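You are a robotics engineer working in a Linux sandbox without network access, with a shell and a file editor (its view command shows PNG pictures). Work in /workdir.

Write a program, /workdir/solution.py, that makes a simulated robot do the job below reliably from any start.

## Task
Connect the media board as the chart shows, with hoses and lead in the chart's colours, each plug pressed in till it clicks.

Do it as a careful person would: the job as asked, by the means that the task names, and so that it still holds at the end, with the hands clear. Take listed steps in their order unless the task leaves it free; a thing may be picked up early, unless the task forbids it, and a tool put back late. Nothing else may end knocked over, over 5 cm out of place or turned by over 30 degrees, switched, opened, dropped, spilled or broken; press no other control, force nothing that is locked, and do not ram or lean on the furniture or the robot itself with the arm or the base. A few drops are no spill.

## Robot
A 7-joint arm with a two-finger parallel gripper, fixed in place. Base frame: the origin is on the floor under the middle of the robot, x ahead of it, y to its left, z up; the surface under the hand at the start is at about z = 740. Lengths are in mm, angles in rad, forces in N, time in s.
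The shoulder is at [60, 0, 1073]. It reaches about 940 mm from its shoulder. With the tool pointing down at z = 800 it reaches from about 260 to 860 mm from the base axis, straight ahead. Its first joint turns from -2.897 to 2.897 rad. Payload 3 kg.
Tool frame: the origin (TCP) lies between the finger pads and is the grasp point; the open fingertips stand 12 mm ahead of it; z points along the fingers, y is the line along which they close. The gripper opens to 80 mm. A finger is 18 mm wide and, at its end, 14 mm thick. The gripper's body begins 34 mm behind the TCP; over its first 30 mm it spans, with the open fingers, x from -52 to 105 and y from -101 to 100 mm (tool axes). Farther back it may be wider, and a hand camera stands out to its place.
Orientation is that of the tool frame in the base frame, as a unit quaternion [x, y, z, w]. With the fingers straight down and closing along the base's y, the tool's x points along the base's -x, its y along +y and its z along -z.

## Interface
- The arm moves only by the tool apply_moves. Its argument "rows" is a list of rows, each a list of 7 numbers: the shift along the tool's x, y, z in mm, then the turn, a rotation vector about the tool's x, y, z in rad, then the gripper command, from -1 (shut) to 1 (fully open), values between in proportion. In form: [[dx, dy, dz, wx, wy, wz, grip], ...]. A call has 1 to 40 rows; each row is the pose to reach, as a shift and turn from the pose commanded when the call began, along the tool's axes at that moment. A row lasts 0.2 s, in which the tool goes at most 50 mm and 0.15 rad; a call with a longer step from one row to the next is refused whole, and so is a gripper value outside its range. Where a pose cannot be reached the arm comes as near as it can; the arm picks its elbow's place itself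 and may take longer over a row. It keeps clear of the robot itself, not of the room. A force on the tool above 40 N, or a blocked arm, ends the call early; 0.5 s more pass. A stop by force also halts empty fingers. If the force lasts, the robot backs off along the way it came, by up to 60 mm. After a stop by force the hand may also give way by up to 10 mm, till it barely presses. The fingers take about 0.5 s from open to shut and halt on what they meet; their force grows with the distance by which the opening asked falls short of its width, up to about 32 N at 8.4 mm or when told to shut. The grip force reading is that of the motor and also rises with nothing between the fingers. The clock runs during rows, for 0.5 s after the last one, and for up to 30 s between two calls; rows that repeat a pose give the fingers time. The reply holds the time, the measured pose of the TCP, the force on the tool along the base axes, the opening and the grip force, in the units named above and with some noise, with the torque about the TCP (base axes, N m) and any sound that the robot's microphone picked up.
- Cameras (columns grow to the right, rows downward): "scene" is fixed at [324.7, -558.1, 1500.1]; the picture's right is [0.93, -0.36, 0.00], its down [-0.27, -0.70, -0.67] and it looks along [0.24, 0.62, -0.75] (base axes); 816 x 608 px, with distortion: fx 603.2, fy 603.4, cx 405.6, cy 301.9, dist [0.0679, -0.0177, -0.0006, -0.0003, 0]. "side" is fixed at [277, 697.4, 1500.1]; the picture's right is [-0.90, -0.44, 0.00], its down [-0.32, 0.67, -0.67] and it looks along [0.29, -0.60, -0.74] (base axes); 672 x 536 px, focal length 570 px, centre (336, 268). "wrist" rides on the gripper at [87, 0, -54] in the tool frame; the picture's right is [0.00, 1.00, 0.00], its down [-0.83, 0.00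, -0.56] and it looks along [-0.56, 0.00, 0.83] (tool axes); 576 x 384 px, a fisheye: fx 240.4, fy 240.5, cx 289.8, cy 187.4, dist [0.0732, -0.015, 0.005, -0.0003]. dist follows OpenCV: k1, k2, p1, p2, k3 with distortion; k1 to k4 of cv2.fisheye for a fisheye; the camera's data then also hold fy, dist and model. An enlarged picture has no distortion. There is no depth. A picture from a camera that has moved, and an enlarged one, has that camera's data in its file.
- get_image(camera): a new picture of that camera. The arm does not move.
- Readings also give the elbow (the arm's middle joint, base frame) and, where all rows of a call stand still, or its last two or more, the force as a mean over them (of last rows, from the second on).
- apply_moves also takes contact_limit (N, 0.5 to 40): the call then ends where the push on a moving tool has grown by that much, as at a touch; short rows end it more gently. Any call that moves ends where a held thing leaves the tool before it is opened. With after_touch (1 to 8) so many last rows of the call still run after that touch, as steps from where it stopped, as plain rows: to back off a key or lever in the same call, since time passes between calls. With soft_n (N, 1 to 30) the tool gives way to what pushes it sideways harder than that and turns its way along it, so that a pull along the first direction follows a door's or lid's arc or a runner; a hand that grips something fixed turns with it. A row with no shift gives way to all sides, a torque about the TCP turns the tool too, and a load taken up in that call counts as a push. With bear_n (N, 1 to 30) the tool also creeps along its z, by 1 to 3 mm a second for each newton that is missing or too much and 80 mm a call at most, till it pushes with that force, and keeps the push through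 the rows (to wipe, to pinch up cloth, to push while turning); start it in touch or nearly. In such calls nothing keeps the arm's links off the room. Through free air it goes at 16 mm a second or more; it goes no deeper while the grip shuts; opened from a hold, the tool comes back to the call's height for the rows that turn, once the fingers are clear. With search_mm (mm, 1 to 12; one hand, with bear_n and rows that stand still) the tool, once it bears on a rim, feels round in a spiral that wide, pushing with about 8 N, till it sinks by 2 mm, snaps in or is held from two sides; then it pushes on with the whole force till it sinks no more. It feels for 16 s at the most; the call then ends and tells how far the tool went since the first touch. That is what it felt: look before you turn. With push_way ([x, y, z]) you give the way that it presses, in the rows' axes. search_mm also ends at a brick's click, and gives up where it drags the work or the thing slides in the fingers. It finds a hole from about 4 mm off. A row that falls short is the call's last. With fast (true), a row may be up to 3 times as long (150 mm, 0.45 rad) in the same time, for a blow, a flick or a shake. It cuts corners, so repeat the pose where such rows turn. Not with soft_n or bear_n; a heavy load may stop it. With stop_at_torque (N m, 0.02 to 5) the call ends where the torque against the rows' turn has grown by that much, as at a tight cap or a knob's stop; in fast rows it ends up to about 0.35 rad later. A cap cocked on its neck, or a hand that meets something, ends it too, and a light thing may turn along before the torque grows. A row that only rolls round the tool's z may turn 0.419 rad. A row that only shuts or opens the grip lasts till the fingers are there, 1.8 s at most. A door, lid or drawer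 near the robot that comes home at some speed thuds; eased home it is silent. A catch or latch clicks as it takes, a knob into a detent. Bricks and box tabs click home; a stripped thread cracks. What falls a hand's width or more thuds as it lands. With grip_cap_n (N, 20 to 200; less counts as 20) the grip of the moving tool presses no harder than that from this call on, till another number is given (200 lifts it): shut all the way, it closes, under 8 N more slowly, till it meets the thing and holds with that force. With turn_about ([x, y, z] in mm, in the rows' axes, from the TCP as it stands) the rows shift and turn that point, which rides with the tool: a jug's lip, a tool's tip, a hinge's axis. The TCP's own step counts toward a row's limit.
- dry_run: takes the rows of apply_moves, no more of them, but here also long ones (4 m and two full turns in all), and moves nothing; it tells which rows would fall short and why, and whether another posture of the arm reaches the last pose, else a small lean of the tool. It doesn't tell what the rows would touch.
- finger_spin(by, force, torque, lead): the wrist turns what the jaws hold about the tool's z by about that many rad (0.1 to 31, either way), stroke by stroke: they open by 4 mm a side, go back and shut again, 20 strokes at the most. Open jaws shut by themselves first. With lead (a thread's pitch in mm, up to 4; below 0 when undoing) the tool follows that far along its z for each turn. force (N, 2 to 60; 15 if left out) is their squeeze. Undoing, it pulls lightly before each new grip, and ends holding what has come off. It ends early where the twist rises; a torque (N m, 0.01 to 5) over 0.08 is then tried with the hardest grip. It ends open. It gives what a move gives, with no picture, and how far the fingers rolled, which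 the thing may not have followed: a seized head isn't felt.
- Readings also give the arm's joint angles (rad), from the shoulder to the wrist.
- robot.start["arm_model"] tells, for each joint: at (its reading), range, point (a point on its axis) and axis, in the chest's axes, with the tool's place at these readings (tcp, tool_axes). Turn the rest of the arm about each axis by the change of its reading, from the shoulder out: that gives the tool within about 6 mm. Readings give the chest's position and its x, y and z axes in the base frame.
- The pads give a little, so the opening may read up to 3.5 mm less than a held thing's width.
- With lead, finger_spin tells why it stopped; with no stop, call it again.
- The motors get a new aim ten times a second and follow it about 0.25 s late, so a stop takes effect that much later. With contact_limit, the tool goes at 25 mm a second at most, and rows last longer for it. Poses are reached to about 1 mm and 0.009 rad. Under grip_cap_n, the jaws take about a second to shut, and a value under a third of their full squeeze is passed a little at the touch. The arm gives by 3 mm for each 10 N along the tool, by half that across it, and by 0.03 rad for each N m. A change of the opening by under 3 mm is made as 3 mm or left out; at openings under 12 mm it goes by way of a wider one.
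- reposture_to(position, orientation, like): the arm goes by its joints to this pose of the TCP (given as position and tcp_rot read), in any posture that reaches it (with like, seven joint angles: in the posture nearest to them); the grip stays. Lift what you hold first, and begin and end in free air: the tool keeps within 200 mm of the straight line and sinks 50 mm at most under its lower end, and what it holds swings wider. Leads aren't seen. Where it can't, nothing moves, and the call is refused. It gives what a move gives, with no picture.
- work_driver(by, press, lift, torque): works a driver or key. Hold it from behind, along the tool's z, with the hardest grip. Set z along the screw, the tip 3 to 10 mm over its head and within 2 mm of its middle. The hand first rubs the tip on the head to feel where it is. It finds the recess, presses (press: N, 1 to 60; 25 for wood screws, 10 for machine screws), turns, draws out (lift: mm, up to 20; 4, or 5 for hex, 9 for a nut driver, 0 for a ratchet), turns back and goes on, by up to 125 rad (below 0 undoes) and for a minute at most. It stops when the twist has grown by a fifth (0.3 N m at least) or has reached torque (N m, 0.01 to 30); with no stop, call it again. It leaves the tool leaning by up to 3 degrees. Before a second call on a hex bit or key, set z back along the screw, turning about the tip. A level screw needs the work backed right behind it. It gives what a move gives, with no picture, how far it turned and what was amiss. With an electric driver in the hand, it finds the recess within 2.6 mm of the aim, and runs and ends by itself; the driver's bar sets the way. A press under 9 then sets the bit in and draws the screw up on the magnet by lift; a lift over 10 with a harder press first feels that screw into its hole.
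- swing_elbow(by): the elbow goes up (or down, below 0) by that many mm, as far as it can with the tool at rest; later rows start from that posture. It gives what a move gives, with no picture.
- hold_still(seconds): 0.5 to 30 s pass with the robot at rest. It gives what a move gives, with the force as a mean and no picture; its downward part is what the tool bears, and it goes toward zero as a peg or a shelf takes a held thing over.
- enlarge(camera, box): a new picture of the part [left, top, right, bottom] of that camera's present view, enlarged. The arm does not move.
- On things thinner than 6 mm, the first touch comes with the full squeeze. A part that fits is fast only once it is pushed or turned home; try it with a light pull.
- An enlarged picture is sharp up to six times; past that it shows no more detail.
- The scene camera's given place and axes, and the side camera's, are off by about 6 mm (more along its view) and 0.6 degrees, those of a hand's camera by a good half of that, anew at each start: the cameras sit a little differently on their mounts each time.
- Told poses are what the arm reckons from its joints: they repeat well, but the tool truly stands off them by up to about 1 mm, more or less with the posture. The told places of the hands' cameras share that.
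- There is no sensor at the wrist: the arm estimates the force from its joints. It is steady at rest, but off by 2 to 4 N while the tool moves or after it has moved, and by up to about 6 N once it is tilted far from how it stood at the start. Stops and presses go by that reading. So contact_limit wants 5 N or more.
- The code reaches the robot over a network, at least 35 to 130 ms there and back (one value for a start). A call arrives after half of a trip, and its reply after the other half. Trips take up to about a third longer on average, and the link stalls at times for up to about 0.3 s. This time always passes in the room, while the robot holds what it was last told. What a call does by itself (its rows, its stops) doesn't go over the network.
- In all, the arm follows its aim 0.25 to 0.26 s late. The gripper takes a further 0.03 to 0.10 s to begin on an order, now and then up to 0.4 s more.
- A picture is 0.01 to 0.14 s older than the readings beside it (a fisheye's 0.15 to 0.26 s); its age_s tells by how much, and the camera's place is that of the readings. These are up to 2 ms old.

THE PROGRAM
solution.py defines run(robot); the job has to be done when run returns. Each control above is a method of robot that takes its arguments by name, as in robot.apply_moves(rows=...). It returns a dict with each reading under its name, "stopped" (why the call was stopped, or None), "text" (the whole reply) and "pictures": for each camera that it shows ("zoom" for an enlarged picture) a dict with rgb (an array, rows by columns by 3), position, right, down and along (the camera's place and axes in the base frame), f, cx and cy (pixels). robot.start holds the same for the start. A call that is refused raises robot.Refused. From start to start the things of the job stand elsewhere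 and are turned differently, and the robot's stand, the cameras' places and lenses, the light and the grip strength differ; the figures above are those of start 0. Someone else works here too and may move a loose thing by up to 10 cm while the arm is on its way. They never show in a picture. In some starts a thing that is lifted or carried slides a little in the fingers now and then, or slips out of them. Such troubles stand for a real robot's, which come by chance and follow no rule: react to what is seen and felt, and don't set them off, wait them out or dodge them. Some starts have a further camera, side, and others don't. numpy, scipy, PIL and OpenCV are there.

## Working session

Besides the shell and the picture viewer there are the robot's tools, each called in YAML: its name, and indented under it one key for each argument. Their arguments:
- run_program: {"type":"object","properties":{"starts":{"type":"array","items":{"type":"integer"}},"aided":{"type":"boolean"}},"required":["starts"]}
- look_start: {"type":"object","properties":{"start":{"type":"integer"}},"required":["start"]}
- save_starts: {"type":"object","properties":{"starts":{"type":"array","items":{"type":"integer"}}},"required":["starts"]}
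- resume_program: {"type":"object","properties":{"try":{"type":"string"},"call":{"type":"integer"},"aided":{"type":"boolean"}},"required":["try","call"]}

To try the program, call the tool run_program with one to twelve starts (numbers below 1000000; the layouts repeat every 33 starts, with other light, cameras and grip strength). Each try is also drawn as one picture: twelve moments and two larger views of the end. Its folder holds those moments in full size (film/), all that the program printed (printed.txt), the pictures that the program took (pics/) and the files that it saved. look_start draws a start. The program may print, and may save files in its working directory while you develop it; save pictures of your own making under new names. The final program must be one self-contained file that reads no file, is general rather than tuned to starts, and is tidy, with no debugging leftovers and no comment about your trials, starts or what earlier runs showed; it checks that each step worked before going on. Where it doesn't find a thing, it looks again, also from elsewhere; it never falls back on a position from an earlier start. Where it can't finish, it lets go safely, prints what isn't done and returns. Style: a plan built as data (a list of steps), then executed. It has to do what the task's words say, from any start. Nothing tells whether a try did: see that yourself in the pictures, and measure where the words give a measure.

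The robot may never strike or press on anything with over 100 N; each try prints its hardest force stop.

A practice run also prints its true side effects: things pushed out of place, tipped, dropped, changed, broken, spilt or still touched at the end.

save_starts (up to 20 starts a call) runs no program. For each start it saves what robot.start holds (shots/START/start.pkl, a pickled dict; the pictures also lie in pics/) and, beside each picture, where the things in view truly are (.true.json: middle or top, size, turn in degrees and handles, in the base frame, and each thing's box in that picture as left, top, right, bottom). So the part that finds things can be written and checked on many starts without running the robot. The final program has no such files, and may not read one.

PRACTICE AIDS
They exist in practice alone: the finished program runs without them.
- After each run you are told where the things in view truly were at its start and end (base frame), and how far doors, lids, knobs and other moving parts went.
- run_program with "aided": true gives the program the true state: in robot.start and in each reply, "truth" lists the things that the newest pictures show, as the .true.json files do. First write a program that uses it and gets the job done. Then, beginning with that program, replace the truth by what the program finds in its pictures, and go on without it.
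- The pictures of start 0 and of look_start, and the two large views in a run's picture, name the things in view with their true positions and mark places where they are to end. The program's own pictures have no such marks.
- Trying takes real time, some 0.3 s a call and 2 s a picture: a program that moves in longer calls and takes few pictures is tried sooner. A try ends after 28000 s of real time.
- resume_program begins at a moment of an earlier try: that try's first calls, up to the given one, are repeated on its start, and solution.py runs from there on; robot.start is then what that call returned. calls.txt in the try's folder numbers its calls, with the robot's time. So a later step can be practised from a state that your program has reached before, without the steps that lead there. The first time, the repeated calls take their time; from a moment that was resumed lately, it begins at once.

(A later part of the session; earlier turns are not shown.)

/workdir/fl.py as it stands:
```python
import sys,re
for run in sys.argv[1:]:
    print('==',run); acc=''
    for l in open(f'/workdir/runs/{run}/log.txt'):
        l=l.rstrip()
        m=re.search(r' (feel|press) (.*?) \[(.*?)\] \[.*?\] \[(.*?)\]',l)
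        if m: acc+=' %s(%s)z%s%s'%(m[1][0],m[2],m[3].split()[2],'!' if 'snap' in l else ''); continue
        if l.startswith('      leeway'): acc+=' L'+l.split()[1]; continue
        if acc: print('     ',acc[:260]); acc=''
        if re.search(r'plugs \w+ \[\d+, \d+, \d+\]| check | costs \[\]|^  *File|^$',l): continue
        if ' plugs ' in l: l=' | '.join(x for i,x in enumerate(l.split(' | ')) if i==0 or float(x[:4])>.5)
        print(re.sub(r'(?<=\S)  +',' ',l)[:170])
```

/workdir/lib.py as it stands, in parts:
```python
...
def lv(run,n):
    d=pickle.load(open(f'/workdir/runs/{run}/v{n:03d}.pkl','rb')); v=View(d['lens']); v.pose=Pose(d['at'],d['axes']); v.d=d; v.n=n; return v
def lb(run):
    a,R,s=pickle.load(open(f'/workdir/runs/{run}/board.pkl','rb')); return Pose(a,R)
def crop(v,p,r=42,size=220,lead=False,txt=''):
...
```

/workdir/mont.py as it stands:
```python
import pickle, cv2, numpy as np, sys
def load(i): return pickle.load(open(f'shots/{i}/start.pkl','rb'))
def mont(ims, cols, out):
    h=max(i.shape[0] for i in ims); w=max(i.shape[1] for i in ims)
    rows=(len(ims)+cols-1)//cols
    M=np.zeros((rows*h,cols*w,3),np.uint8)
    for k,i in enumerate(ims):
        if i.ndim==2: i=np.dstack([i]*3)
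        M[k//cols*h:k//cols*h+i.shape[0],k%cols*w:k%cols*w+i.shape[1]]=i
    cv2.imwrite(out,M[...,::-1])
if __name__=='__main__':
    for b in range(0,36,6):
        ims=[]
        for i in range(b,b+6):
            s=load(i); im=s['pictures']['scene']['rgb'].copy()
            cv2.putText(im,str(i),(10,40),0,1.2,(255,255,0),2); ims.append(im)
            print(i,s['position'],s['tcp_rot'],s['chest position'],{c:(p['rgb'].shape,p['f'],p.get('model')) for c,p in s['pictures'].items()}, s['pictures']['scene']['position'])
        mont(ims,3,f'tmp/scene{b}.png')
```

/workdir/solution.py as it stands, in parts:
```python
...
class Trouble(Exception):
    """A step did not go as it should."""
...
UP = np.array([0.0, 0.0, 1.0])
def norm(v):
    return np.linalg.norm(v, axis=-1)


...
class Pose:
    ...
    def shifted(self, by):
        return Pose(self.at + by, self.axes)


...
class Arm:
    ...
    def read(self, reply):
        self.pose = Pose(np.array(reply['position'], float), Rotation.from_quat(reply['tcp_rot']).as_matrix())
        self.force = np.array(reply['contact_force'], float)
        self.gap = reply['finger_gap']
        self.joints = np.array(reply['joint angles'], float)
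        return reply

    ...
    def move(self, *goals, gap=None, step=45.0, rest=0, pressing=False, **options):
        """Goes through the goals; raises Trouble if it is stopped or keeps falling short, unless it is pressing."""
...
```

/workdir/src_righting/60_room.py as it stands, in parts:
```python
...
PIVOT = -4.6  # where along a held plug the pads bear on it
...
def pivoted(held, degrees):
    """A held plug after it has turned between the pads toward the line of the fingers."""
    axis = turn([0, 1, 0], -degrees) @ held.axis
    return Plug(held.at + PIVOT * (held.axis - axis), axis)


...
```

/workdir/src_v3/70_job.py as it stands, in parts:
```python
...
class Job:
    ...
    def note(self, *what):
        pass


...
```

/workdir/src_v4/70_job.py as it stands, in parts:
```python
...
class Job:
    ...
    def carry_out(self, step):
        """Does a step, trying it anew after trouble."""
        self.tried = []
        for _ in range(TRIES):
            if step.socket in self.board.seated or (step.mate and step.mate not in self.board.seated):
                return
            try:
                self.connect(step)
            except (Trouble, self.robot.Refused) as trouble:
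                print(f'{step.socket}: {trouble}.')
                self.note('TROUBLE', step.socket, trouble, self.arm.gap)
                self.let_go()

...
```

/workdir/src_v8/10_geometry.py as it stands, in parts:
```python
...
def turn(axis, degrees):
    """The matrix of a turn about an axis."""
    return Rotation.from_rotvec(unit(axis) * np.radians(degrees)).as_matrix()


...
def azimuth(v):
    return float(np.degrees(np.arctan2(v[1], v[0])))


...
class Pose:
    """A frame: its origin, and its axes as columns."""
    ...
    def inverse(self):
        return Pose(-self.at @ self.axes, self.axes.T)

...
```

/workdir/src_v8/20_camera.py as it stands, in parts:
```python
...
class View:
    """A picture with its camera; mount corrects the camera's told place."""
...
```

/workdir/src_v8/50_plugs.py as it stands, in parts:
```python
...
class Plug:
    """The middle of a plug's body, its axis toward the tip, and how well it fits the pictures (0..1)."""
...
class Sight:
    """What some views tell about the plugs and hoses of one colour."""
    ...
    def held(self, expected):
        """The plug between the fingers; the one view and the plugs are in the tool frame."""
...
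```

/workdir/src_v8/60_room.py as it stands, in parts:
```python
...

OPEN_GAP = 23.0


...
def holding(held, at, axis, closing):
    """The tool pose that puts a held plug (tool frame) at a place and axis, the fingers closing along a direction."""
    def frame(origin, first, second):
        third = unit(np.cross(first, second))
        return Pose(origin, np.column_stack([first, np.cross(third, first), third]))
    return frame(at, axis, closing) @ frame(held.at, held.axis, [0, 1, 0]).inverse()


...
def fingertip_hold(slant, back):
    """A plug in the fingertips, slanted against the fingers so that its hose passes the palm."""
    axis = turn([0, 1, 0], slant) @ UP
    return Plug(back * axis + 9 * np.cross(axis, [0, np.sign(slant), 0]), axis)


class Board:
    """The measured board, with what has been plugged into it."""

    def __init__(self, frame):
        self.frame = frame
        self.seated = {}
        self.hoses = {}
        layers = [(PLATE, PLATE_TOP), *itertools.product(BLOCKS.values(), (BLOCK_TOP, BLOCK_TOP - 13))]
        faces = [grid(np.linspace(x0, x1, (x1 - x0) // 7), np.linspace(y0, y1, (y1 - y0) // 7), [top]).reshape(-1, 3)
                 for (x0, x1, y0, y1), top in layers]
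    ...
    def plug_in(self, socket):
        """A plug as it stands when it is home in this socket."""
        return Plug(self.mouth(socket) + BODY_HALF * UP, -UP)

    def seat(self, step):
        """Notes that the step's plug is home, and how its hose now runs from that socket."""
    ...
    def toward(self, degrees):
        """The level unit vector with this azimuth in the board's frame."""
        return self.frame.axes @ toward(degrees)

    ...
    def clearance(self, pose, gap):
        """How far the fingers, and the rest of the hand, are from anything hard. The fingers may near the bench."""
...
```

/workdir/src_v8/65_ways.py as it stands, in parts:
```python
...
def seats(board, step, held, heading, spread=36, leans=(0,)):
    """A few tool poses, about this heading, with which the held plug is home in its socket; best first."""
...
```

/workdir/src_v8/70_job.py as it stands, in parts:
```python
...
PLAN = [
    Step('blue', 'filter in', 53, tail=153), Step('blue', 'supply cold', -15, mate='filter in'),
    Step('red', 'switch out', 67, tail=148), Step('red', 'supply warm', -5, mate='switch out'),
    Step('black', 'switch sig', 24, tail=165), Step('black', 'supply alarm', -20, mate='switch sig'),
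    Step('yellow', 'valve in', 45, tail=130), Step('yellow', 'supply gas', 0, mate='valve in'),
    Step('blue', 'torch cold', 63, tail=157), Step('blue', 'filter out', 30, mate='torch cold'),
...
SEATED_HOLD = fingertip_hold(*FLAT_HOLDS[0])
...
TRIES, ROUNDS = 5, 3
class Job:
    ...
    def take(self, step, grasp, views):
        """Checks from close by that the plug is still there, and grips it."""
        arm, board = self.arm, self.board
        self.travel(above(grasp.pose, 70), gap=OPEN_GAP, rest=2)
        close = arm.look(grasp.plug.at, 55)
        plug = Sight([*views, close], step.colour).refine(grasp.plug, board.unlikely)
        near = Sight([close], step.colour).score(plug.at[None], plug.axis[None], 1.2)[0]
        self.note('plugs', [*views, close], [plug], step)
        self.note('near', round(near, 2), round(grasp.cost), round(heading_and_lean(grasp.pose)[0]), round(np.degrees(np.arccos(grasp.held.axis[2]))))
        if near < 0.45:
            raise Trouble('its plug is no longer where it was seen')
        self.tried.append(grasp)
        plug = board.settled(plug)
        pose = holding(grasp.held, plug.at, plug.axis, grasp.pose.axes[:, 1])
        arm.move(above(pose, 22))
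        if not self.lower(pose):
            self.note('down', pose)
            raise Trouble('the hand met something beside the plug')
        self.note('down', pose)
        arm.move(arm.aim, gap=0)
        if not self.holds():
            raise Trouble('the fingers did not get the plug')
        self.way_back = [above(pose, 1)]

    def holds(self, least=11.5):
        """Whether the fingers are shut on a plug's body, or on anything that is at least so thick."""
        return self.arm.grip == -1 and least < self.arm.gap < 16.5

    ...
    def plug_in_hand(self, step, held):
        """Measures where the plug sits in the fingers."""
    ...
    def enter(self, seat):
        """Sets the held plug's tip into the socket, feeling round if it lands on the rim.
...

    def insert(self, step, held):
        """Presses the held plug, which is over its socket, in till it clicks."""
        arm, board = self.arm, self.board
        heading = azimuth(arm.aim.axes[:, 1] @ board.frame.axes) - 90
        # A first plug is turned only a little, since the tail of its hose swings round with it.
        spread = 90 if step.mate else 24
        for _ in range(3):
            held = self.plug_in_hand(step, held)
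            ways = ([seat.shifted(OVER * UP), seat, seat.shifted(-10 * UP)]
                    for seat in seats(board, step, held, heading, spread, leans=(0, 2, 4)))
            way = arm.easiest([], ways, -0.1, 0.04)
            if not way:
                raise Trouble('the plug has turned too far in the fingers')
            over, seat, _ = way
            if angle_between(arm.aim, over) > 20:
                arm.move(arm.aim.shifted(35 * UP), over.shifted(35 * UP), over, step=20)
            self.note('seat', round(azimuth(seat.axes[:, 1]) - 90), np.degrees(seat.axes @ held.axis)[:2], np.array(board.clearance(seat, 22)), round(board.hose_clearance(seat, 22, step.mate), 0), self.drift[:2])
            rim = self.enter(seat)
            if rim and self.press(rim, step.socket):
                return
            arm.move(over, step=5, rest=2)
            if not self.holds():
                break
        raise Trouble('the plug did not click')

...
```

View /workdir/tmp/a.png

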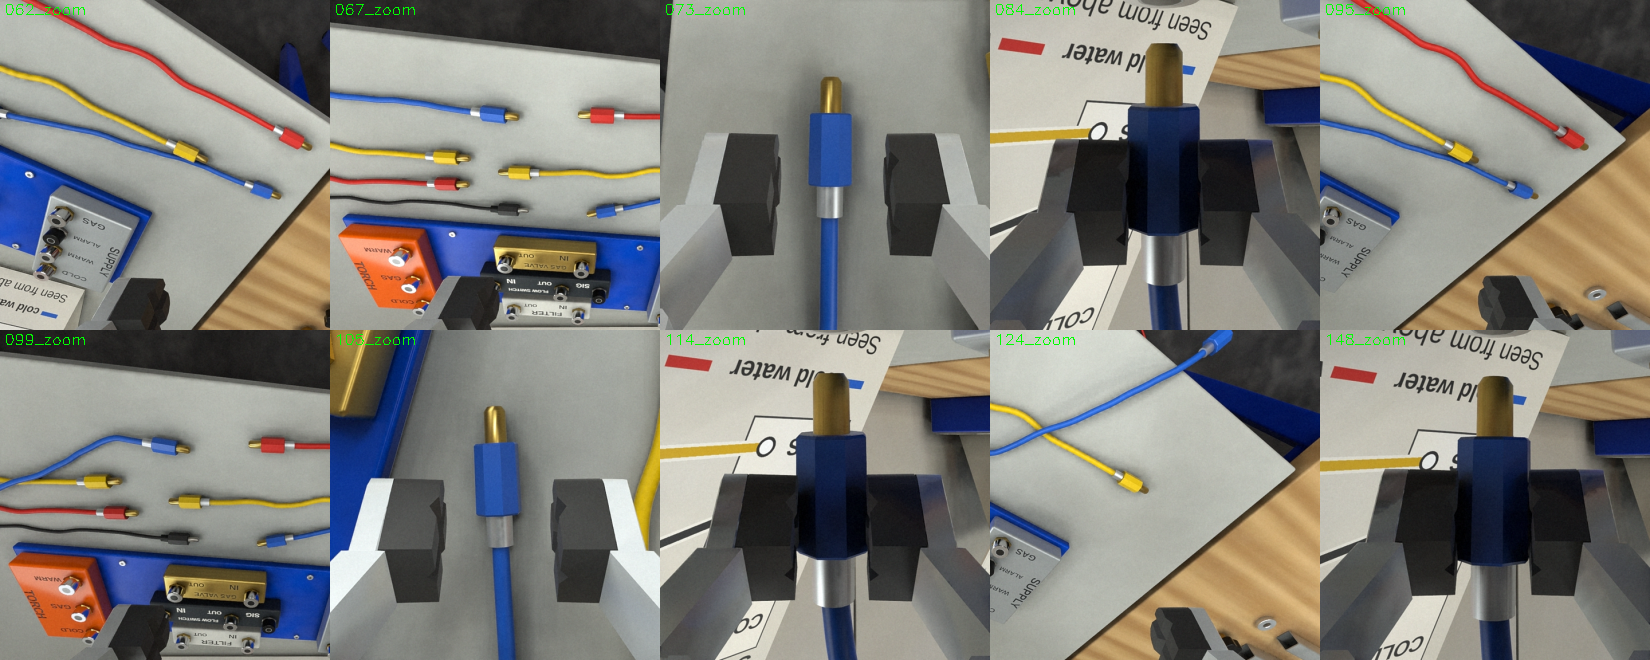

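```bash
cd /workdir && cat lib.py | head -40; cat t41.py | head -50; cat runs/050_start155320/pics/084_zoom.json; cat src/20_camera.py; sed -n 1,110p src/50_plugs.py
```

```text
import glob,pickle,time,sys,json
exec(compile(''.join(open(f).read() for f in sorted(glob.glob('/workdir/src/*.py'))),'all','exec'))
from mont import mont,load
np.set_printoptions(suppress=True,precision=2,linewidth=160)
def u8(a): return np.ascontiguousarray((np.clip(a,0,1)*255).astype(np.uint8))
def lv(run,n):
    d=pickle.load(open(f'/workdir/runs/{run}/v{n:03d}.pkl','rb')); v=View(d['lens']); v.pose=Pose(d['at'],d['axes']); v.d=d; v.n=n; return v
def lb(run):
    a,R,s=pickle.load(open(f'/workdir/runs/{run}/board.pkl','rb')); return Pose(a,R)
def crop(v,p,r=42,size=220,lead=False,txt=''):
    ray=unit(p.at-v.pose.at); a=unit(np.cross(v.pose.axes[:,1],ray)); b=np.cross(ray,a); g=np.linspace(-r,r,size)
    im=u8(v.sample(p.at+g[None,:,None]*a+g[:,None,None]*b))
    s=unit(np.cross(p.axis,ray)); m=np.cross(p.axis,s); t,c,h=LEAD_RADII if lead else HOSE_RADII
    def px(X):
        d=X-v.pose.at; d=d/(d@ray)[:,None]*norm(p.at-v.pose.at); return ((np.c_[d@a,d@b]+r)/(2*r)*(size-1)*16).astype(np.int32)
    for t0,t1,R in [(-36,COLLAR_END,h),(COLLAR_END,-BODY_HALF,c),(-BODY_HALF,BODY_HALF,BODY_RADIUS),(BODY_HALF,TIP_END,t)]:
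        for sg in (-1,1): cv2.polylines(im,[px(np.array([p.at+k*p.axis+sg*R*s for k in (t0,t1)]))],False,(0,255,0),1,cv2.LINE_AA,4)
    an=np.linspace(0,6.283,20)[:,None]
    for k,R in [(-BODY_HALF,BODY_RADIUS),(BODY_HALF,BODY_RADIUS),(TIP_END,t-1.6)]: cv2.polylines(im,[px(p.at+k*p.axis+R*(np.cos(an)*s+np.sin(an)*m))],False,(0,255,0),1,cv2.LINE_AA,4)
    cv2.putText(im,txt or '%.2f v%d'%(p.fit,getattr(v,'n',-1)),(2,12),0,.45,(255,0,255),1); return im
import pickle
from solution import *
at,R,_=pickle.load(open('runs/048_start114/board.pkl','rb')); B=Board(Pose(at,R))
p=Plug(B.frame.outer([-230,0,7.5]),np.array([0,-1.,0]))
G=grasps(B,PLAN[0],p,np.zeros((0,3)),FLAT_HOLDS); print([round(g.cost) for g in G[:3]])
for w in ways_to_socket(B,PLAN[0],G[0]): print([round(min(B.clearance(q,15))) for q in w])
{"position": [732.9, 52.5, 823.3], "right": [-0.8009, 0.5988, 0.0053], "down": [0.1701, 0.2192, 0.9607], "along": [0.5741, 0.7704, -0.2774], "f": 870.9, "cx": 311.0, "cy": -16.7, "age_s": 0.254}

# ---------------------------------------------------------------- pictures

def ramp(value, zero, one):
    """Goes evenly from 0 to 1 as the value goes from zero to one."""
    return np.clip((value - zero) / (one - zero), 0.0, 1.0)


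def likeness(rgb, colour):
    """How much each pixel (0..1 floats) looks like a named colour, from 0 to 1."""
    hsv = cv2.cvtColor(rgb.reshape(1, -1, 3).astype(np.float32), cv2.COLOR_RGB2HSV).reshape(rgb.shape)
    hue, saturation, value = np.moveaxis(hsv, -1, 0)
    if colour == 'black':
        return ramp(value, 0.52, 0.36) * ramp(saturation * value, 0.13, 0.07)
    if colour == 'steel':
        return ramp(value, 0.12, 0.3) * ramp(saturation, 0.55, 0.25)
    middle, width, least = {'blue': (222, 28, 0.25), 'red': (0, 16, 0.3), 'yellow': (48, 20, 0.25),
                            'brass': (42, 24, 0.2), 'orange': (18, 18, 0.25)}[colour]
    off = np.abs((hue - middle + 180) % 360 - 180)
    return ramp(off, width, 0.55 * width) * ramp(saturation, least, least + 0.2) * ramp(value, 0.04, 0.12)


class View:
    """A picture with its camera; mount corrects the camera's told place."""

    def __init__(self, picture, mount=None):
        self.lens = picture
        self.rgb = picture['rgb'].astype(np.float32) / 255
        axes = np.column_stack([picture['right'], picture['down'], picture['along']])
        self.told = Pose(np.array(picture['position'], float), axes)
        self.pose = self.told if mount is None else self.told @ mount

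    def balanced(self):
        """The picture, scaled so that its bright and colourless parts are a light neutral grey."""
        pixels = self.rgb[::6, ::6].reshape(-1, 3)
        plain = pixels[pixels.min(1) >= 0.7 * pixels.max(1)]
        if len(plain) < 100:
            return self.rgb
        bright = plain[plain.sum(1) >= 0.7 * np.percentile(plain.sum(1), 93)]
        return self.rgb * (0.75 / np.maximum(np.median(bright, axis=0), 0.3))

    def project(self, points):
        """The pixels at which points appear."""
        x, y, z = np.moveaxis(self.pose.inner(points), -1, 0)
        lens = self.lens
        if lens.get('model') == 'fisheye':
            off_axis = np.hypot(x, y) + 1e-9
            angle = np.arctan2(off_axis, z)
            scale = angle * np.polyval([*lens['dist'][::-1], 1], angle ** 2) / off_axis
        else:
            scale = 1 / np.maximum(z, 1.0)
            if lens.get('dist') is not None:
                k1, k2, _, _, k3 = lens['dist']
                scale = scale * np.polyval([k3, k2, k1, 1], np.minimum((x * x + y * y) * scale ** 2, 1.5))
        return np.stack([x * scale * lens['f'] + lens['cx'], y * scale * lens.get('fy', lens['f']) + lens['cy']], -1)

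    def shows(self, points, margin=0):
        pixels = self.project(points)
        return np.all((pixels > margin) & (pixels < np.array(self.rgb.shape[1::-1]) - 1 - margin), axis=-1)

    def sample(self, points, image=None):
        """The picture's values (or those of an image made from it) at a 2D array of points."""
        image = self.rgb if image is None else image
        return cv2.remap(image, self.project(points).astype(np.float32), None, cv2.INTER_LINEAR,
                         borderMode=cv2.BORDER_REPLICATE)


# ---------------------------------------------------------------- finding plugs and hoses

# A plug along its axis, from the middle of its body: collar end, body, tip end.
COLLAR_END, BODY_HALF, TIP_END = -22.0, 11.82, 24.92
TIP_LENGTH = TIP_END - BODY_HALF
BODY_RADIUS = 7.55
HOSE_LENGTH = 256.0
HOSE_RADII, LEAD_RADII = (3.94, 4.48, 3.0), (2.97, 4.4, 2.2)  # of the tip, the collar and the line itself


@dataclass
class Plug:
    """The middle of a plug's body, its axis toward the tip, and how well it fits the pictures (0..1)."""
    at: np.ndarray
    axis: np.ndarray
    fit: float = 1.0

    @property
    def tip(self):
        return self.at + TIP_END * self.axis

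    @property
    def collar(self):
        return self.at + COLLAR_END * self.axis


def directions(count):
    """Unit vectors spread evenly over the sphere."""
    z = 1 - (2 * np.arange(count) + 1) / count
    angle = np.arange(count) * np.pi * (3 - np.sqrt(5))
    return np.column_stack([np.sqrt(1 - z * z) * np.cos(angle), np.sqrt(1 - z * z) * np.sin(angle), z])


def contrast(one, other, half):
    """The difference of two samples' colours, from 0 to 1; it is 0.5 where they are half apart."""
    apart = norm(one[..., :3] - other[..., :3])
    return apart / (apart + half)


def climb(merit, plug, slacks, last_slack):
    """The plug of the highest merit(at, axis, slack) near this one, by a random search that narrows down."""
    random = np.random.default_rng(0)
    mean, cover = np.concatenate([plug.at, 18 * plug.axis]), (1.25 * slacks[0]) ** 2 * np.eye(6)
    for slack in slacks:
        tries = random.multivariate_normal(mean, cover, 160)
        tries[:, 3:] = 18 * unit(tries[:, 3:])
        best = tries[np.argsort(-merit(tries[:, :3], tries[:, 3:] / 18, slack))[:16]]
        cover = 0.3 * cover + 0.7 * (best - mean).T @ (best - mean) / len(best)
        mean = best.mean(0)
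    at, axis = mean[None, :3], unit(mean[None, 3:])
    return Plug(at[0], axis[0], float(merit(at, axis, last_slack)[0]))


class Sight:
    """What some views tell about the plugs and hoses of one colour."""
    BODY, TIP, COLLAR, HOSE = range(4)

    def __init__(self, views, colour):
        self.views = views
        lead = colour == 'black'
        self.radii = tip, collar, hose = LEAD_RADII if lead else HOSE_RADII
        colours = (colour, 'steel', colour, colour) if lead else (colour, 'brass', 'steel', colour)
        self.layers = []
        for view in views:
            rgb = cv2.GaussianBlur(view.balanced(), (0, 0), 0.6)
            looks = {name: likeness(rgb, name) for name in set(colours)}
            self.layers.append(np.dstack([np.sqrt(rgb + 0.02), *(looks[name] for name in colours)]).astype(np.float32))
        # Points of the outline: part, place along and across the axis, radius of the rim they lie on, outward normal.
        half = ([(self.BODY, along, BODY_RADIUS, 0, 0, 1) for along in (-9, -3, 3, 9)]
                + [(self.BODY, end * BODY_HALF, 6, 4.8, end, 0) for end in (-1, 1)]
                + [(self.TIP, along, tip, 0, 0, 1) for along in (17, 21.5)]
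                + [(self.TIP, TIP_END, 0.8, tip - 1.6, 1, 0)]
                + [(self.COLLAR, -19.5, collar, 0, 0, 1)]
                + [(self.HOSE, along, hose, 0, 0, 1) for along in (-27, -33)])
        outline = np.array(half, float)
        self.outline = np.vstack([outline, outline * [1, 1, -1, 1, 1, -1]])

    def score(self, at, axis, slack, near=None):
        """How well plugs with these middles and axes fit the views, with outlines allowed to be slack mm off."""
        part, along, across, rim, out_along, out_across = self.outline.T
        part = part.astype(int)
        share = (part[:, None] == np.arange(4)) / np.maximum(np.bincount(part, minlength=4), 1)
        total, weights = np.full(len(at), 0.1), 0.2
        for view, layers in zip(self.views, self.layers):
            seen = view.shows(at if near is None else near, 12)
            if not seen.any():
                continue
            ray = unit(at - view.pose.at)[:, None]
            away = np.sum(axis[:, None] * ray, -1)
            side = unit(np.cross(axis[:, None], ray))
            ahead = np.cross(ray, side)
            edge = (at[:, None] + along[:, None] * axis[:, None] + across[:, None] * side
                    + (out_along * rim * np.abs(away))[..., None] * ahead)
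            out = out_along[:, None] * ahead + out_across[:, None] * side
            sharp = contrast(view.sample(edge - slack * out, layers), view.sample(edge + slack * out, layers), 0.12)
            core = view.sample(edge - 2 * out, layers)[:, np.arange(len(part)), 3 + part]
            beyond = (np.abs(along) - BODY_HALF) * np.sqrt(1.0001 - away ** 2) - 6 * away * np.sign(along)
            hidden = np.maximum(ramp(beyond, 1, -1) * (part != self.BODY), ~view.shows(edge))
            sharp, core = sharp + hidden * (0.35 - sharp), core + hidden * (0.55 - core)
            fit = np.prod(((0.1 + sharp @ share) * (0.15 + 0.85 * core @ share)) ** [0.45, 0.25, 0.15, 0.15], axis=1)
            total, weights = total + seen * np.sqrt(fit), weights + seen
        return (total / weights) ** 2

    def refine(self, plug, penalty):
        """The best fitting plug near this one; penalty(at, axis) is taken off the fit."""
        def merit(at, axis, slack):
            return self.score(at, axis, slack, plug.at) - penalty(at, axis)
        return climb(merit, plug, np.geomspace(2.0, 0.5, 12), 1.2)
```

```bash
cd /workdir && cat > t42.py <<'E'
from lib import *
ref=lv('051_start155320',21); d=ref.d; pose=Pose(d['tcp'],d['R']).inverse()@ref.pose
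ims=[]
ex=fingertip_hold(40,8)
V=[]
for n in ('084','114','148'):
    p=json.load(open(f'runs/050_start155320/pics/{n}_zoom.json')); p['rgb']=cv2.imread(f'runs/050_start155320/pics/{n}_zoom.png')[...,::-1].copy(); V.append(View(p))
for v in V+[ref]:
    v.pose=pose; s=Sight([v],'blue').held(ex)
    print(s.at,round(np.degrees(np.arctan2(s.axis[0],s.axis[2])),1),round(s.fit,2),ex.at,'cam',v.told.at)
    ims.append(crop(v,s,r=30,size=400))
mont(ims,4,'tmp/a.png')
B=Board(lb('051_start155320'))
for st in PLAN:
    row=[]
    for sl in range(40,62,2):
        h=fingertip_hold(40,8); ax=turn([0,1,0],sl-40)@h.axis; h=Plug(h.at-4.6*(h.axis-ax),ax)
        S=seats(B,st,h,st.heading,24,(0,2,4)); 
        row.append('%d:%s'%(sl,'%d/%d'%(round(azimuth(S[0].axes[:,1])-90-st.heading),round(np.degrees(np.arccos(-(S[0].axes@h.axis)[2]-1e-12)))) if S else '-'))
    print(st.socket,row); B.seat(st)
E
python3 t42.py
```

```text
[-2.32  0.33 12.12] 49.0 0.59 [-1.75  0.   11.91] cam [732.9  52.5 823.3]
[-3.38  0.25 14.99] 49.5 0.58 [-1.75  0.   11.91] cam [734.1  53.4 817.6]
[-2.62  0.31 11.61] 40.8 0.58 [-1.75  0.   11.91] cam [732.8  52.  823.8]
[-2.82  0.39 12.07] 42.2 0.59 [-1.75  0.   11.91] cam [733.3  52.3 822.7]
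filter in ['40:0/0', '42:0/0', '44:0/2', '46:0/4', '48:-', '50:-', '52:-', '54:-', '56:-', '58:-', '60:-']
supply cold ['40:0/0', '42:0/0', '44:0/2', '46:0/4', '48:-', '50:-', '52:-', '54:-', '56:-', '58:-', '60:-']
switch out ['40:0/0', '42:0/0', '44:0/0', '46:0/0', '48:2/0', '50:2/0', '52:2/0', '54:2/0', '56:2/0', '58:0/2', '60:0/4']
supply warm ['40:0/0', '42:0/0', '44:0/0', '46:0/0', '48:0/0', '50:0/0', '52:0/0', '54:0/0', '56:0/0', '58:0/0', '60:0/0']
switch sig ['40:0/0', '42:0/0', '44:0/0', '46:0/0', '48:0/0', '50:0/0', '52:0/0', '54:0/0', '56:0/0', '58:0/0', '60:-2/0']
supply alarm ['40:0/0', '42:0/0', '44:0/0', '46:0/0', '48:0/0', '50:0/0', '52:0/0', '54:0/0', '56:0/0', '58:0/0', '60:0/0']
valve in ['40:0/0', '42:0/0', '44:0/0', '46:0/0', '48:0/0', '50:0/0', '52:0/0', '54:0/0', '56:0/0', '58:0/0', '60:0/0']
supply gas ['40:0/0', '42:0/0', '44:0/0', '46:0/0', '48:0/0', '50:0/0', '52:0/0', '54:0/0', '56:0/0', '58:0/0', '60:0/0']
torch cold ['40:0/0', '42:0/0', '44:0/0', '46:0/0', '48:0/0', '50:0/0', '52:0/0', '54:0/0', '56:0/0', '58:2/0', '60:2/0']
filter out ['40:0/0', '42:0/0', '44:0/0', '46:0/0', '48:0/0', '50:0/0', '52:0/0', '54:0/0', '56:0/0', '58:0/2', '60:0/4']
switch in ['40:0/0', '42:-2/0', '44:-4/0', '46:-4/0', '48:-4/0', '50:-4/0', '52:-4/0', '54:-4/0', '56:-2/0', '58:-20/0', '60:-20/0']
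torch gas ['40:0/0', '42:0/0', '44:0/0', '46:0/0', '48:0/0', '50:0/0', '52:0/0', '54:0/0', '56:0/0', '58:12/0', '60:12/0']
torch warm ['40:0/0', '42:0/0', '44:0/0', '46:0/0', '48:0/0', '50:0/0', '52:0/0', '54:0/0', '56:0/0', '58:0/0', '60:0/0']
valve out ['40:0/0', '42:0/0', '44:0/0', '46:0/0', '48:0/0', '50:0/0', '52:0/0', '54:0/0', '56:0/0', '58:0/0', '60:0/0']
```

View /workdir/tmp/a.png

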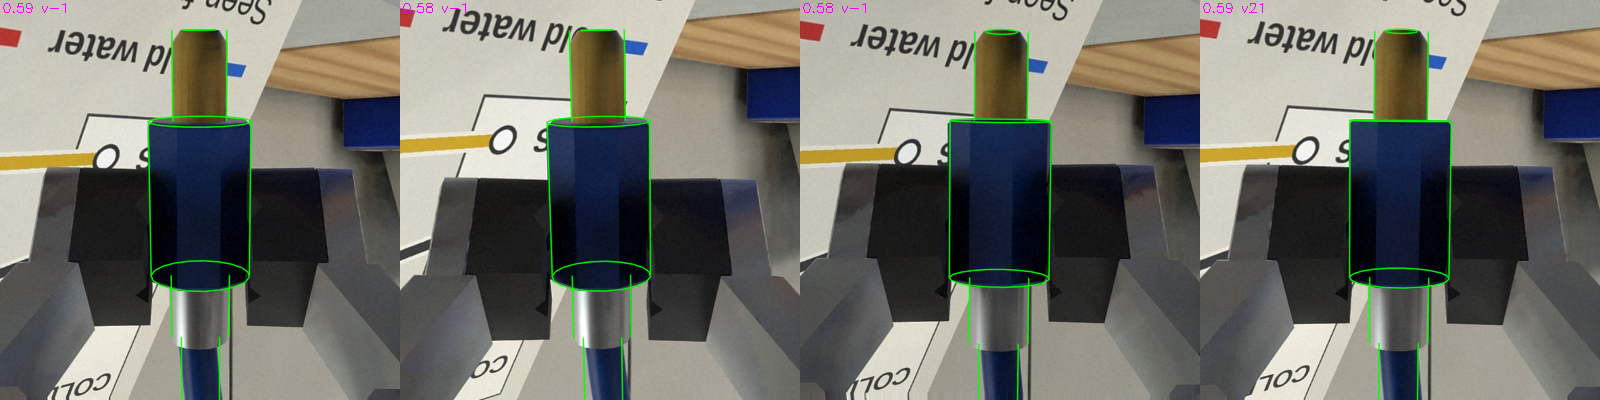

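```bash
cd /workdir && python3 - <<'E'
def sub(p,a,b):
    s=open(p).read(); assert s.count(a)==1,(p,a); open(p,'w').write(s.replace(a,b))
sub('src/60_room.py',"OPEN_GAP = 23.0\n","OPEN_GAP, LOOSE_GAP = 23.0, 12.0\nPIVOT = -4.6  # where along a held plug the pads bear on it\n")
sub('src/60_room.py','''class Board:
''','''def pivoted(held, axis):
    """A held plug after it has turned between the pads to this axis."""
    return Plug(held.at + PIVOT * (held.axis - axis), axis)


class Board:
''')
sub('src/70_job.py','''    def insert(self, step, held):
''','''    def turn_back(self, step, held, heading):
        """Turns a plug back between the loosened pads while the bore holds its tip; gives how it should then sit."""
        arm, board = self.arm, self.board
        wanted = pivoted(held, SEATED_HOLD.axis)
        seat = holding(wanted, board.plug_in(step.socket).at, -UP, board.toward(heading + 90))
        swing = seat.axes @ (held.tip - wanted.tip)
        rim = min(board.clearance(seat.shifted(6 * UP - swing), OPEN_GAP)) > 1 and self.enter(seat.shifted(-swing))
        if not rim:
            raise Trouble('the plug has turned too far in the fingers')
        arm.move(rim.shifted(-13 * UP), step=3, pressing=True)
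        self.note('feel', rim, ('wedged', round(norm(swing), 1)), arm.reply)
        arm.move(rim.shifted(-6 * UP), step=3, pressing=True)
        arm.move(arm.aim, gap=LOOSE_GAP, pressing=True)
        self.note('feel', rim, ('loose', arm.reply['grip_force']), arm.reply)
        arm.move(arm.aim.shifted(swing), step=1, pressing=True)
        self.note('feel', rim.shifted(swing), ('swung', arm.reply['grip_force']), arm.reply)
        arm.move(arm.aim, gap=0, pressing=True)
        arm.move(arm.aim.shifted(17 * UP), step=4, rest=2)
        return wanted

    def insert(self, step, held):
''')
sub('src/70_job.py','''        for _ in range(3):
            held = self.plug_in_hand(step, held)''','''        for _ in range(TRIES):
            if not self.holds():
                raise Trouble('the plug slipped out of the fingers')
            held = self.plug_in_hand(step, held)''')
sub('src/70_job.py','''                raise Trouble('the plug has turned too far in the fingers')
            over,''','''                held = self.turn_back(step, held, heading)
                continue
            over,''')
sub('src/70_job.py','''            if not self.holds():
                break
        raise Trouble('the plug did not click')''','''        raise Trouble('the plug did not click')''')
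E
cat > tmp/x.py <<'E'
FLAT_HOLDS=((54,7.5),(54,7.5))
_seats=seats
def seats(board,step,held,heading,spread=36,leans=None):
    sl=np.degrees(np.arctan2(held.axis[0],held.axis[2]))
    if leans is None: return _seats(board,step,pivoted(held,fingertip_hold(40,8).axis),heading,spread)
    return _seats(board,step,held,heading,24,leans) if sl<47 else []
_fhw=first_hose_way
def first_hose_way(*a): return _fhw(*a)[:-1]
E
./b.sh UPTO=6 MAXTR=4 SIDE=False HEAR=0; cat tmp/x.py >> solution.py
```

```text
(no output)
```

run_program:
  starts: [114,324680]
  aided: false

```text
start 114: the program ran to its end; ended at 643 s after 450 calls; force stops 0; side effects: mb black6 b is still touched; mb red2 cord is still touched; picture: runs/052_start114/film.png
truly, at the start (base frame, mm): blue hose middle [561.0, -143.0, 744.0]; blue hose plug middle [565.0, 7.0, 747.0], turned 178.0 degrees; blue hose plug middle [558.0, -292.0, 747.0], turned 177.0 degrees; blue hose middle [660.0, 343.0, 744.0]; blue hose plug middle [648.0, 492.0, 747.0], turned -176.0 degrees; blue hose plug middle [672.0, 194.0, 747.0], turned -177.0 degrees; red hose middle [560.0, 309.0, 744.0]; red hose plug middle [560.0, 459.0, 747.0], turned -178.0 degrees; red hose plug middle [560.0, 160.0, 747.0], turned -179.0 degrees; red hose middle [640.0, -77.0, 744.0]; red hose plug middle [643.0, 73.0, 747.0], turned -179.0 degrees; red hose plug middle [637.0, -226.0, 747.0], turned -180.0 degrees; yellow hose middle [611.0, 304.0, 744.0]; yellow hose plug middle [595.0, 453.0, 747.0], turned -173.0 degrees; yellow hose plug middle [626.0, 155.0, 747.0], turned -174.0 degrees; yellow hose middle [608.0, -83.0, 744.0]
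truly, at the end (base frame, mm): blue hose middle [561.0, -143.0, 744.0]; blue hose plug middle [565.0, 7.0, 747.0], turned 178.0 degrees; blue hose plug middle [558.0, -292.0, 747.0], turned 177.0 degrees; blue hose middle [843.0, 257.0, 878.0]; blue hose plug middle [848.0, 318.0, 803.0], turned 73.0 degrees; blue hose plug middle [848.0, 188.0, 803.0], turned -127.0 degrees; red hose middle [811.0, 248.0, 872.0]; red hose plug middle [796.0, 162.0, 803.0], turned 64.0 degrees; red hose plug middle [807.0, 318.0, 803.0], turned -125.0 degrees; red hose middle [640.0, -77.0, 744.0]; red hose plug middle [643.0, 73.0, 747.0], turned 176.0 degrees; red hose plug middle [637.0, -226.0, 747.0], turned 176.0 degrees; yellow hose middle [620.0, 303.0, 744.0]; yellow hose plug middle [601.0, 452.0, 747.0], turned -175.0 degrees; yellow hose plug middle [626.0, 154.0, 747.0], turned 176.0 degrees; yellow hose middle [608.0, -83.0, 744.0]
filter in: the plug has turned too far in the fingers.
switch out: the plug has turned too far in the fingers.
switch out: the plug has turned too far in the fingers.
switch sig: the arm could not reach.

start 324680: the program ran to its end; ended at 347 s after 225 calls; force stops 0; side effects: mb blue0 a on the floor; mb blue0 b on the floor; mb blue1 a is still touched; picture: runs/052_start324680/film.png
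truly, at the start (base frame, mm): blue hose middle [495.0, -108.0, 744.0]; blue hose plug middle [497.0, 42.0, 747.0], turned 178.0 degrees; blue hose plug middle [492.0, -257.0, 747.0], turned 177.0 degrees; blue hose middle [590.0, 283.0, 744.0]; blue hose plug middle [602.0, 432.0, 747.0], turned 174.0 degrees; blue hose plug middle [578.0, 134.0, 747.0], turned 174.0 degrees; red hose middle [485.0, 274.0, 744.0]; red hose plug middle [488.0, 423.0, 747.0], turned -179.0 degrees; red hose plug middle [481.0, 124.0, 747.0], turned 180.0 degrees; red hose middle [587.0, -109.0, 744.0]; red hose plug middle [593.0, 41.0, 747.0], turned -180.0 degrees; red hose plug middle [581.0, -258.0, 747.0], turned 179.0 degrees; yellow hose middle [548.0, 315.0, 744.0]; yellow hose plug middle [558.0, 464.0, 747.0], turned 177.0 degrees; yellow hose plug middle [538.0, 166.0, 747.0], turned 176.0 degrees; yellow hose middle [530.0, -138.0, 744.0]
truly, at the end (base frame, mm): blue hose middle [333.0, -153.0, 5.0]; blue hose plug middle [449.0, -245.0, 8.0], turned 137.0 degrees; blue hose middle [572.0, 321.0, 754.0]; blue hose plug middle [515.0, 452.0, 769.0], turned 3.0 degrees; blue hose plug middle [646.0, 192.0, 748.0], turned -152.0 degrees; red hose middle [485.0, 274.0, 744.0]; red hose plug middle [488.0, 423.0, 747.0], turned -179.0 degrees; red hose plug middle [481.0, 124.0, 747.0], turned 180.0 degrees; red hose middle [587.0, -109.0, 744.0]; red hose plug middle [593.0, 41.0, 747.0], turned -180.0 degrees; red hose plug middle [581.0, -258.0, 747.0], turned 179.0 degrees; yellow hose middle [548.0, 315.0, 744.0]; yellow hose plug middle [558.0, 464.0, 747.0], turned 177.0 degrees; yellow hose plug middle [538.0, 166.0, 747.0], turned 176.0 degrees; yellow hose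 middle [530.0, -138.0, 744.0]; yellow hose plug middle [534.0, 12.0, 747.0], turned 175.0 degrees
filter in: the plug has turned too far in the fingers.
filter in: the plug has turned too far in the fingers.
filter in: the plug has turned too far in the fingers.
filter in: its plug had to be moved clear first.
```

```bash
cd /workdir && python3 fl.py 052_start114 052_start324680 | grep -vE "plugs|down err|^ +L[0-9. L-]*$|costs" | cut -c1-230; grep -E "wedged|loose|swung" runs/052_start114/log.txt | cut -c1-150 | head -12
```

```text
== 052_start114
 22.2 board [796.1 140.2 740.2] [-0.8 0.2 -2.3]
 33.0 near 0.68 37 -86 54
 53.9 held v10 fit 0.55 tip along -0.4 n -2.2 y 1.0 pitch -4.6 gap 13.7 [-0.5 1.2 0.9 1.4 -0.5 0.3 -0.7]
       f(0 0)z-0.5 f(2 0)z0.9 f(2 60)z-0.4 f(2 120)z-1.6 f(2 180)z-1.7 f(2 240)z-0.8 f(2 300)z0.6 f(3.5 0)z0.9 f(3.5 45)z-0. f(3.5 90)z-1.8 f(3.5 135)z-1.9 f(3.5 180)z0.1 f(3.5 225)z0.9 f(3.5 270)z0.7 f(3.5 315)z0.7
 90.6 TROUBLE filter in the plug has turned too far in the fingers 13.7
126.1 near 0.66 35 93 54
143.5 held v16 fit 0.53 tip along 0.3 n -0.3 y 0.2 pitch 0.8 gap 14.4 [-0.4 1.1 0.7 1.4 -0.2 0.3 -0.9]
       f(0 0)z-1. f(2 0)z-2. f(wedged 8.3)z-2.3 f(loose 11.2)z-2.6 f(swung 11.0)z-3.1
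158.1 held v17 fit 0.57 tip along -2.1 n -5.9 y 0.5 pitch -13.6 gap 13.7 [-0.3 1.1 0.7 1.4 -0.2 0.4 -0.9]
       f(0 0)z-0.2 f(2 0)z0.8 f(2 60)z0.3 f(2 120)z-1.3 f(2 180)z-1.4 f(2 240)z0.5 f(2 300)z0.5 f(3.5 0)z0.6 f(3.5 45)z0.7 f(3.5 90)z0.5 f(3.5 135)z-1.4 f(3.5 180)z-2.1 f(wedged 7.1)z-2.8 f(loose 11.3)z-1.9 f(swung 10.8)z-3.3
196.3 held v18 fit 0.60 tip along -0.6 n -2.4 y 0.3 pitch -5.3 gap 13.7 [-0.3 1.1 0.7 1.4 -0.2 0.4 -0.9]
196.3 seat 53 [-0. -0.] [5.5 2.8] inf [0.2 0.5]
       f(0 0)z-3.1 p(18 0 0)z-8.7 p(22 0 0)z-13.1!
206.3 DONE filter in wall 332 call 143
216.3 near 0.62 55 -42 54
224.2 held v22 fit 0.55 tip along -0.3 n 2.7 y 1.3 pitch 0.9 gap 14.4 [ 0.8 1.2 -0.6 1.2 0.1 0.4 0.9]
       f(0 0)z-1.8 f(2 0)z-0.5 f(2 60)z-0.3 f(2 120)z-0.1 f(2 180)z-0.8 f(2 240)z-1.1 f(2 300)z-2.2 f(wedged 8.3)z-3.3 f(loose 14.8)z-2.9 f(swung 14.5)z-3.2
251.2 held v23 fit 0.60 tip along -0.9 n -3.1 y 0.3 pitch -5.9 gap 14.1 [ 0.8 1.2 -0.6 1.2 0.1 0.4 0.9]
251.2 seat -15 [-0. 0.] [7.4 2.4] inf [0.5 0.2]
       f(0 0)z-3.3 p(18 0 0)z-6.9 p(22 0 0)z-7.2 p(23 -2 0)z-9.3 p(23 2 0)z-9.1 p(24 0 1.5)z-9.5 p(24 0 -1.5)z-9.8 p(25 -4 0)z-14.6!
266.5 DONE supply cold wall 406 call 193
276.2 near 0.71 37 -90 54
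297.8 held v27 fit 0.49 tip along -1.3 n 0.6 y 1.1 pitch -1.1 gap 13.7 [-0.6 1.1 0.9 1.6 -0.2 0.4 -1.2]
       f(0 0)z-1. f(2 0)z0.6 f(2 60)z-0.4 f(2 120)z-1.5 f(2 180)z-1.6 f(2 240)z-0.1 f(2 300)z0.7 f(3.5 0)z0.8 f(3.5 45)z0.7 f(3.5 90)z-1.8 f(3.5 135)z-1.6 f(3.5 180)z-1.3 f(3.5 225)z0.2 f(3.5 270)z0.7 f(3.5 315)z0.4
334.0 TROUBLE switch out the plug has turned too far in the fingers 13.7
377.4 near 0.69 54 115 54
395.3 held v35 fit 0.47 tip along -0.7 n -3.2 y 0.4 pitch -7.3 gap 13.7 [-0.6 1.2 0.9 1.6 -0.3 0.4 -1.1]
       f(0 0)z-0.4 f(2 0)z0.9 f(2 60)z-0.7 f(2 120)z-1.6 f(2 180)z-1.1 f(2 240)z0.3 f(2 300)z0.3 f(3.5 0)z0.9 f(3.5 45)z-0.1 f(3.5 90)z-2. f(wedged 12.4)z-2.2 f(loose 11.0)z-2.4 f(swung 11.1)z-3.1
429.8 held v36 fit 0.54 tip along -2.5 n -5.8 y 0.1 pitch -14.5 gap 13.7 [-0.6 1.1 0.9 1.6 -0.3 0.5 -1.1]
       f(0 0)z-1.4 f(2 0)z0.7 f(2 60)z-1.5 f(2 120)z-1.6 f(2 180)z-1.8 f(2 240)z-0.2 f(2 300)z0.4 f(3.5 0)z0.6 f(3.5 45)z0.4 f(3.5 90)z-1.7 f(3.5 135)z-0.7 f(3.5 180)z-0.4 f(3.5 225)z0.4 f(3.5 270)z0.4 f(3.5 315)z0.2
466.9 TROUBLE switch out the plug has turned too far in the fingers 13.7
495.2 near 0.71 37 -94 54
516.6 held v40 fit 0.49 tip along -0.6 n -0.4 y 0.8 pitch 0.7 gap 13.7 [-0.6 1.2 1. 1.6 -0.4 0.4 -1. ]
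       f(0 0)z-1.1 f(2 0)z0.2 f(2 60)z-0.7 f(2 120)z-1.9 f(2 180)z-2. f(wedged 8.4)z-2.7 f(loose 10.9)z-1.6 f(swung 11.3)z-3.
539.0 held v41 fit 0.58 tip along -0.8 n -2.6 y -0.1 pitch -6.0 gap 13.7 [-0.6 1.1 0.9 1.6 -0.4 0.5 -1. ]
539.0 seat 67 [-0. -0.] [5.6 7.3] 41.0 [0. 1.2]
       f(0 0)z-3.3 p(18 0 0)z-12.8!
547.2 DONE switch out wall 844 call 377
558.8 near 0.67 54 -83 54
567.6 held v45 fit 0.51 tip along -0.9 n -0.4 y 1.1 pitch -1.5 gap 14.4 [ 0.8 1. -0.5 1.5 -0.3 0.2 1. ]
       f(0 0)z-0.1 f(2 0)z0.7 f(2 60)z0.4 f(2 120)z0.3 f(2 180)z-1.8 f(2 240)z-1.9 f(2 300)z-2.2 f(wedged 9.5)z-3.2 f(loose 14.9)z-3. f(swung 14.8)z-3.8
594.9 held v46 fit 0.53 tip along -1.5 n -2.9 y 0.3 pitch -6.6 gap 14.4 [ 0.7 1. -0.4 1.5 -0.3 0.2 0.9]
594.9 seat -5 [-0. -0.] [ 5.7 22. ] 37.0 [0.1 0.6]
       f(0 0)z-2.4 p(18 0 0)z-8.7 p(22 0 0)z-13.2!
604.7 DONE supply warm wall 933 call 422
623.9 near 0.71 43 88 54
638.8 held v54 fit 0.65 tip along 0.2 n -0.6 y 0.6 pitch -2.4 gap 13.7 [-0.1 1.1 0.7 1.1 2.1 -0.5 -2.6]
       f(0 0)z-1.6
   !! 643.1 apply_moves None ['out of reach, approached as far as the arm can: row 1 (row 1: joint 5, 6 at its end (1 is at the shoulder); short by 4.0 mm and 0.0 rad)']
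643.1 TROUBLE switch sig the arm could not reach 13.7
^^^^
    job.carry_out(step)
    ~~~~~~~~~~~~~^^^^^^
    self.persist(step)
    ~~~~~~~~~~~~^^^^^^
    self.attempt(self.connect, step, choosy=not (count or step.mate))
    ~~~~~~~~~~~~^^^^^^^^^^^^^^^^^^^^^^^^^^^^^^^^^^^^^^^^^^^^^^^^^^^^^
    self.note('TROUBLE', step.socket, trouble, self.arm.gap)
    ~~~~~~~~~^^^^^^^^^^^^^^^^^^^^^^^^^^^^^^^^^^^^^^^^^^^^^^^
    if _TR[0]>=MAXTR: raise RuntimeError('enough')
                      ^^^^^^^^^^^^^^^^^^^^^^^^^^^^
RuntimeError: enough
== 052_start324680
 22.5 board [746.3 89.9 740.4] [ 2.2 -2.5 0.6]
 33.6 near 0.68 37 -95 54
 55.5 held v10 fit 0.51 tip along -0.2 n -0.1 y -0.3 pitch -0.5 gap 14.0 [-0.7 1.2 1. 1.7 -0.7 0.3 -0.6]
       f(0 0)z-1.3 f(2 0)z0.3 f(2 60)z-1. f(2 120)z-1.6 f(2 180)z-2. f(2 240)z-1.1 f(2 300)z0.3 f(3.5 0)z0.9 f(3.5 45)z-0.5 f(3.5 90)z-1.2 f(3.5 135)z-1. f(3.5 180)z0. f(3.5 225)z0.7 f(3.5 270)z0.4 f(3.5 315)z0.6
 92.5 TROUBLE filter in the plug has turned too far in the fingers 13.8
134.0 near 0.65 43 89 54
152.9 held v18 fit 0.51 tip along -0.6 n 1.0 y -1.4 pitch -0.8 gap 14.0 [-0.6 1.1 0.8 1.7 -0.4 0.2 -0.8]
       f(0 0)z-1.2 f(2 0)z0.5 f(2 60)z-1.4 f(2 120)z-1.4 f(2 180)z-1.9 f(2 240)z-0.7 f(2 300)z0.2 f(3.5 0)z1. f(3.5 45)z-0.4 f(3.5 90)z-1.1 f(3.5 135)z-0. f(3.5 180)z-0.9 f(3.5 225)z0.6 f(3.5 270)z0.7 f(3.5 315)z0.9
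189.6 TROUBLE filter in the plug has turned too far in the fingers 13.8
   !! 208.8 apply_moves None ['heard: thud']
   !! 212.2 apply_moves None ['heard: thud']
230.1 near 0.68 77 -104 54
252.2 held v26 fit 0.53 tip along -0.4 n -1.2 y -0.8 pitch -2.2 gap 13.8 [-0.7 1.1 0.9 1.7 -0.6 0.3 -0.7]
       f(0 0)z-1.3 f(2 0)z-0.8 f(2 60)z-1.4 f(2 120)z-1.5 f(2 180)z-1.5 f(2 240)z-1.7 f(2 300)z-0.5 f(3.5 0)z-0. f(3.5 45)z-0.2 f(3.5 90)z-1.3 f(3.5 135)z-0.7 f(3.5 180)z0.2 f(3.5 225)z0.6 f(3.5 270)z0.5 f(3.5 315)z0.4
289.0 TROUBLE filter in the plug has turned too far in the fingers 13.8
334.7 unreachable 111 0.02
340.0 near 0.67 112 -110 65
346.8 TROUBLE filter in its plug had to be moved clear first 14.5
^^^^
    job.carry_out(step)
    ~~~~~~~~~~~~~^^^^^^
    self.persist(step)
    ~~~~~~~~~~~~^^^^^^
    self.attempt(self.connect, step, choosy=not (count or step.mate))
    ~~~~~~~~~~~~^^^^^^^^^^^^^^^^^^^^^^^^^^^^^^^^^^^^^^^^^^^^^^^^^^^^^
    self.note('TROUBLE', step.socket, trouble, self.arm.gap)
    ~~~~~~~~~^^^^^^^^^^^^^^^^^^^^^^^^^^^^^^^^^^^^^^^^^^^^^^^
    if _TR[0]>=MAXTR: raise RuntimeError('enough')
                      ^^^^^^^^^^^^^^^^^^^^^^^^^^^^
RuntimeError: enough
150.3  feel wedged 8.3 [ 0.   0.4 -2.3] [-0.  -0.5 -0.3] [-5.7  2.7 22.8] 14.1 []
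153.1  feel loose 11.2 [-0.3  0.1 -2.6] [-0.2 -0.1 -0.2] [-0.2  1.5  4. ] 14.4 []
155.5  feel swung 11.0 [ 0.8  1.5 -3.1] [-0.3 -0.5 -0.2] [1.2 6.  7.3] 14.4 []
188.6  feel wedged 7.1 [-0.1 -0.3 -2.8] [-0.1  0.  -0.2] [-7.   0.5 19.9] 13.7 []
191.3  feel loose 11.3 [ 0.1  0.2 -1.9] [-0.   0.2 -0. ] [-0.7  0.3  3.6] 14.4 []
193.4  feel swung 10.8 [ 1.3  1.5 -3.3] [-0.  -0.2 -0.2] [-0.1  4.9  8.8] 14.4 []
243.0  feel wedged 8.3 [ 1.3  0.3 -3.3] [-0.  -0.7 -0.1] [-2.  -3.4 14.4] 14.4 []
246.2  feel loose 14.8 [ 1.3  0.1 -2.9] [-0.  -0.8 -0.1] [ 0.2 -0.8  2.2] 14.8 []
248.6  feel swung 14.5 [ 1.  -0.5 -3.2] [-0.1 -0.5  0.1] [ 2.8 -1.9  3.5] 14.8 []
421.2  feel wedged 12.4 [ 0.4  0.2 -2.2] [ 0.2 -0.2 -0. ] [-5.2  1.3 22.8] 13.7 []
424.0  feel loose 11.0 [ 0.6  0.3 -2.4] [-0.   0.1  0. ] [-1.2  0.4  3.2] 14.4 []
427.1  feel swung 11.1 [ 1.3  2.4 -3.1] [ 0.3 -0.3  0. ] [1.8 5.  6.8] 14.4 []
```

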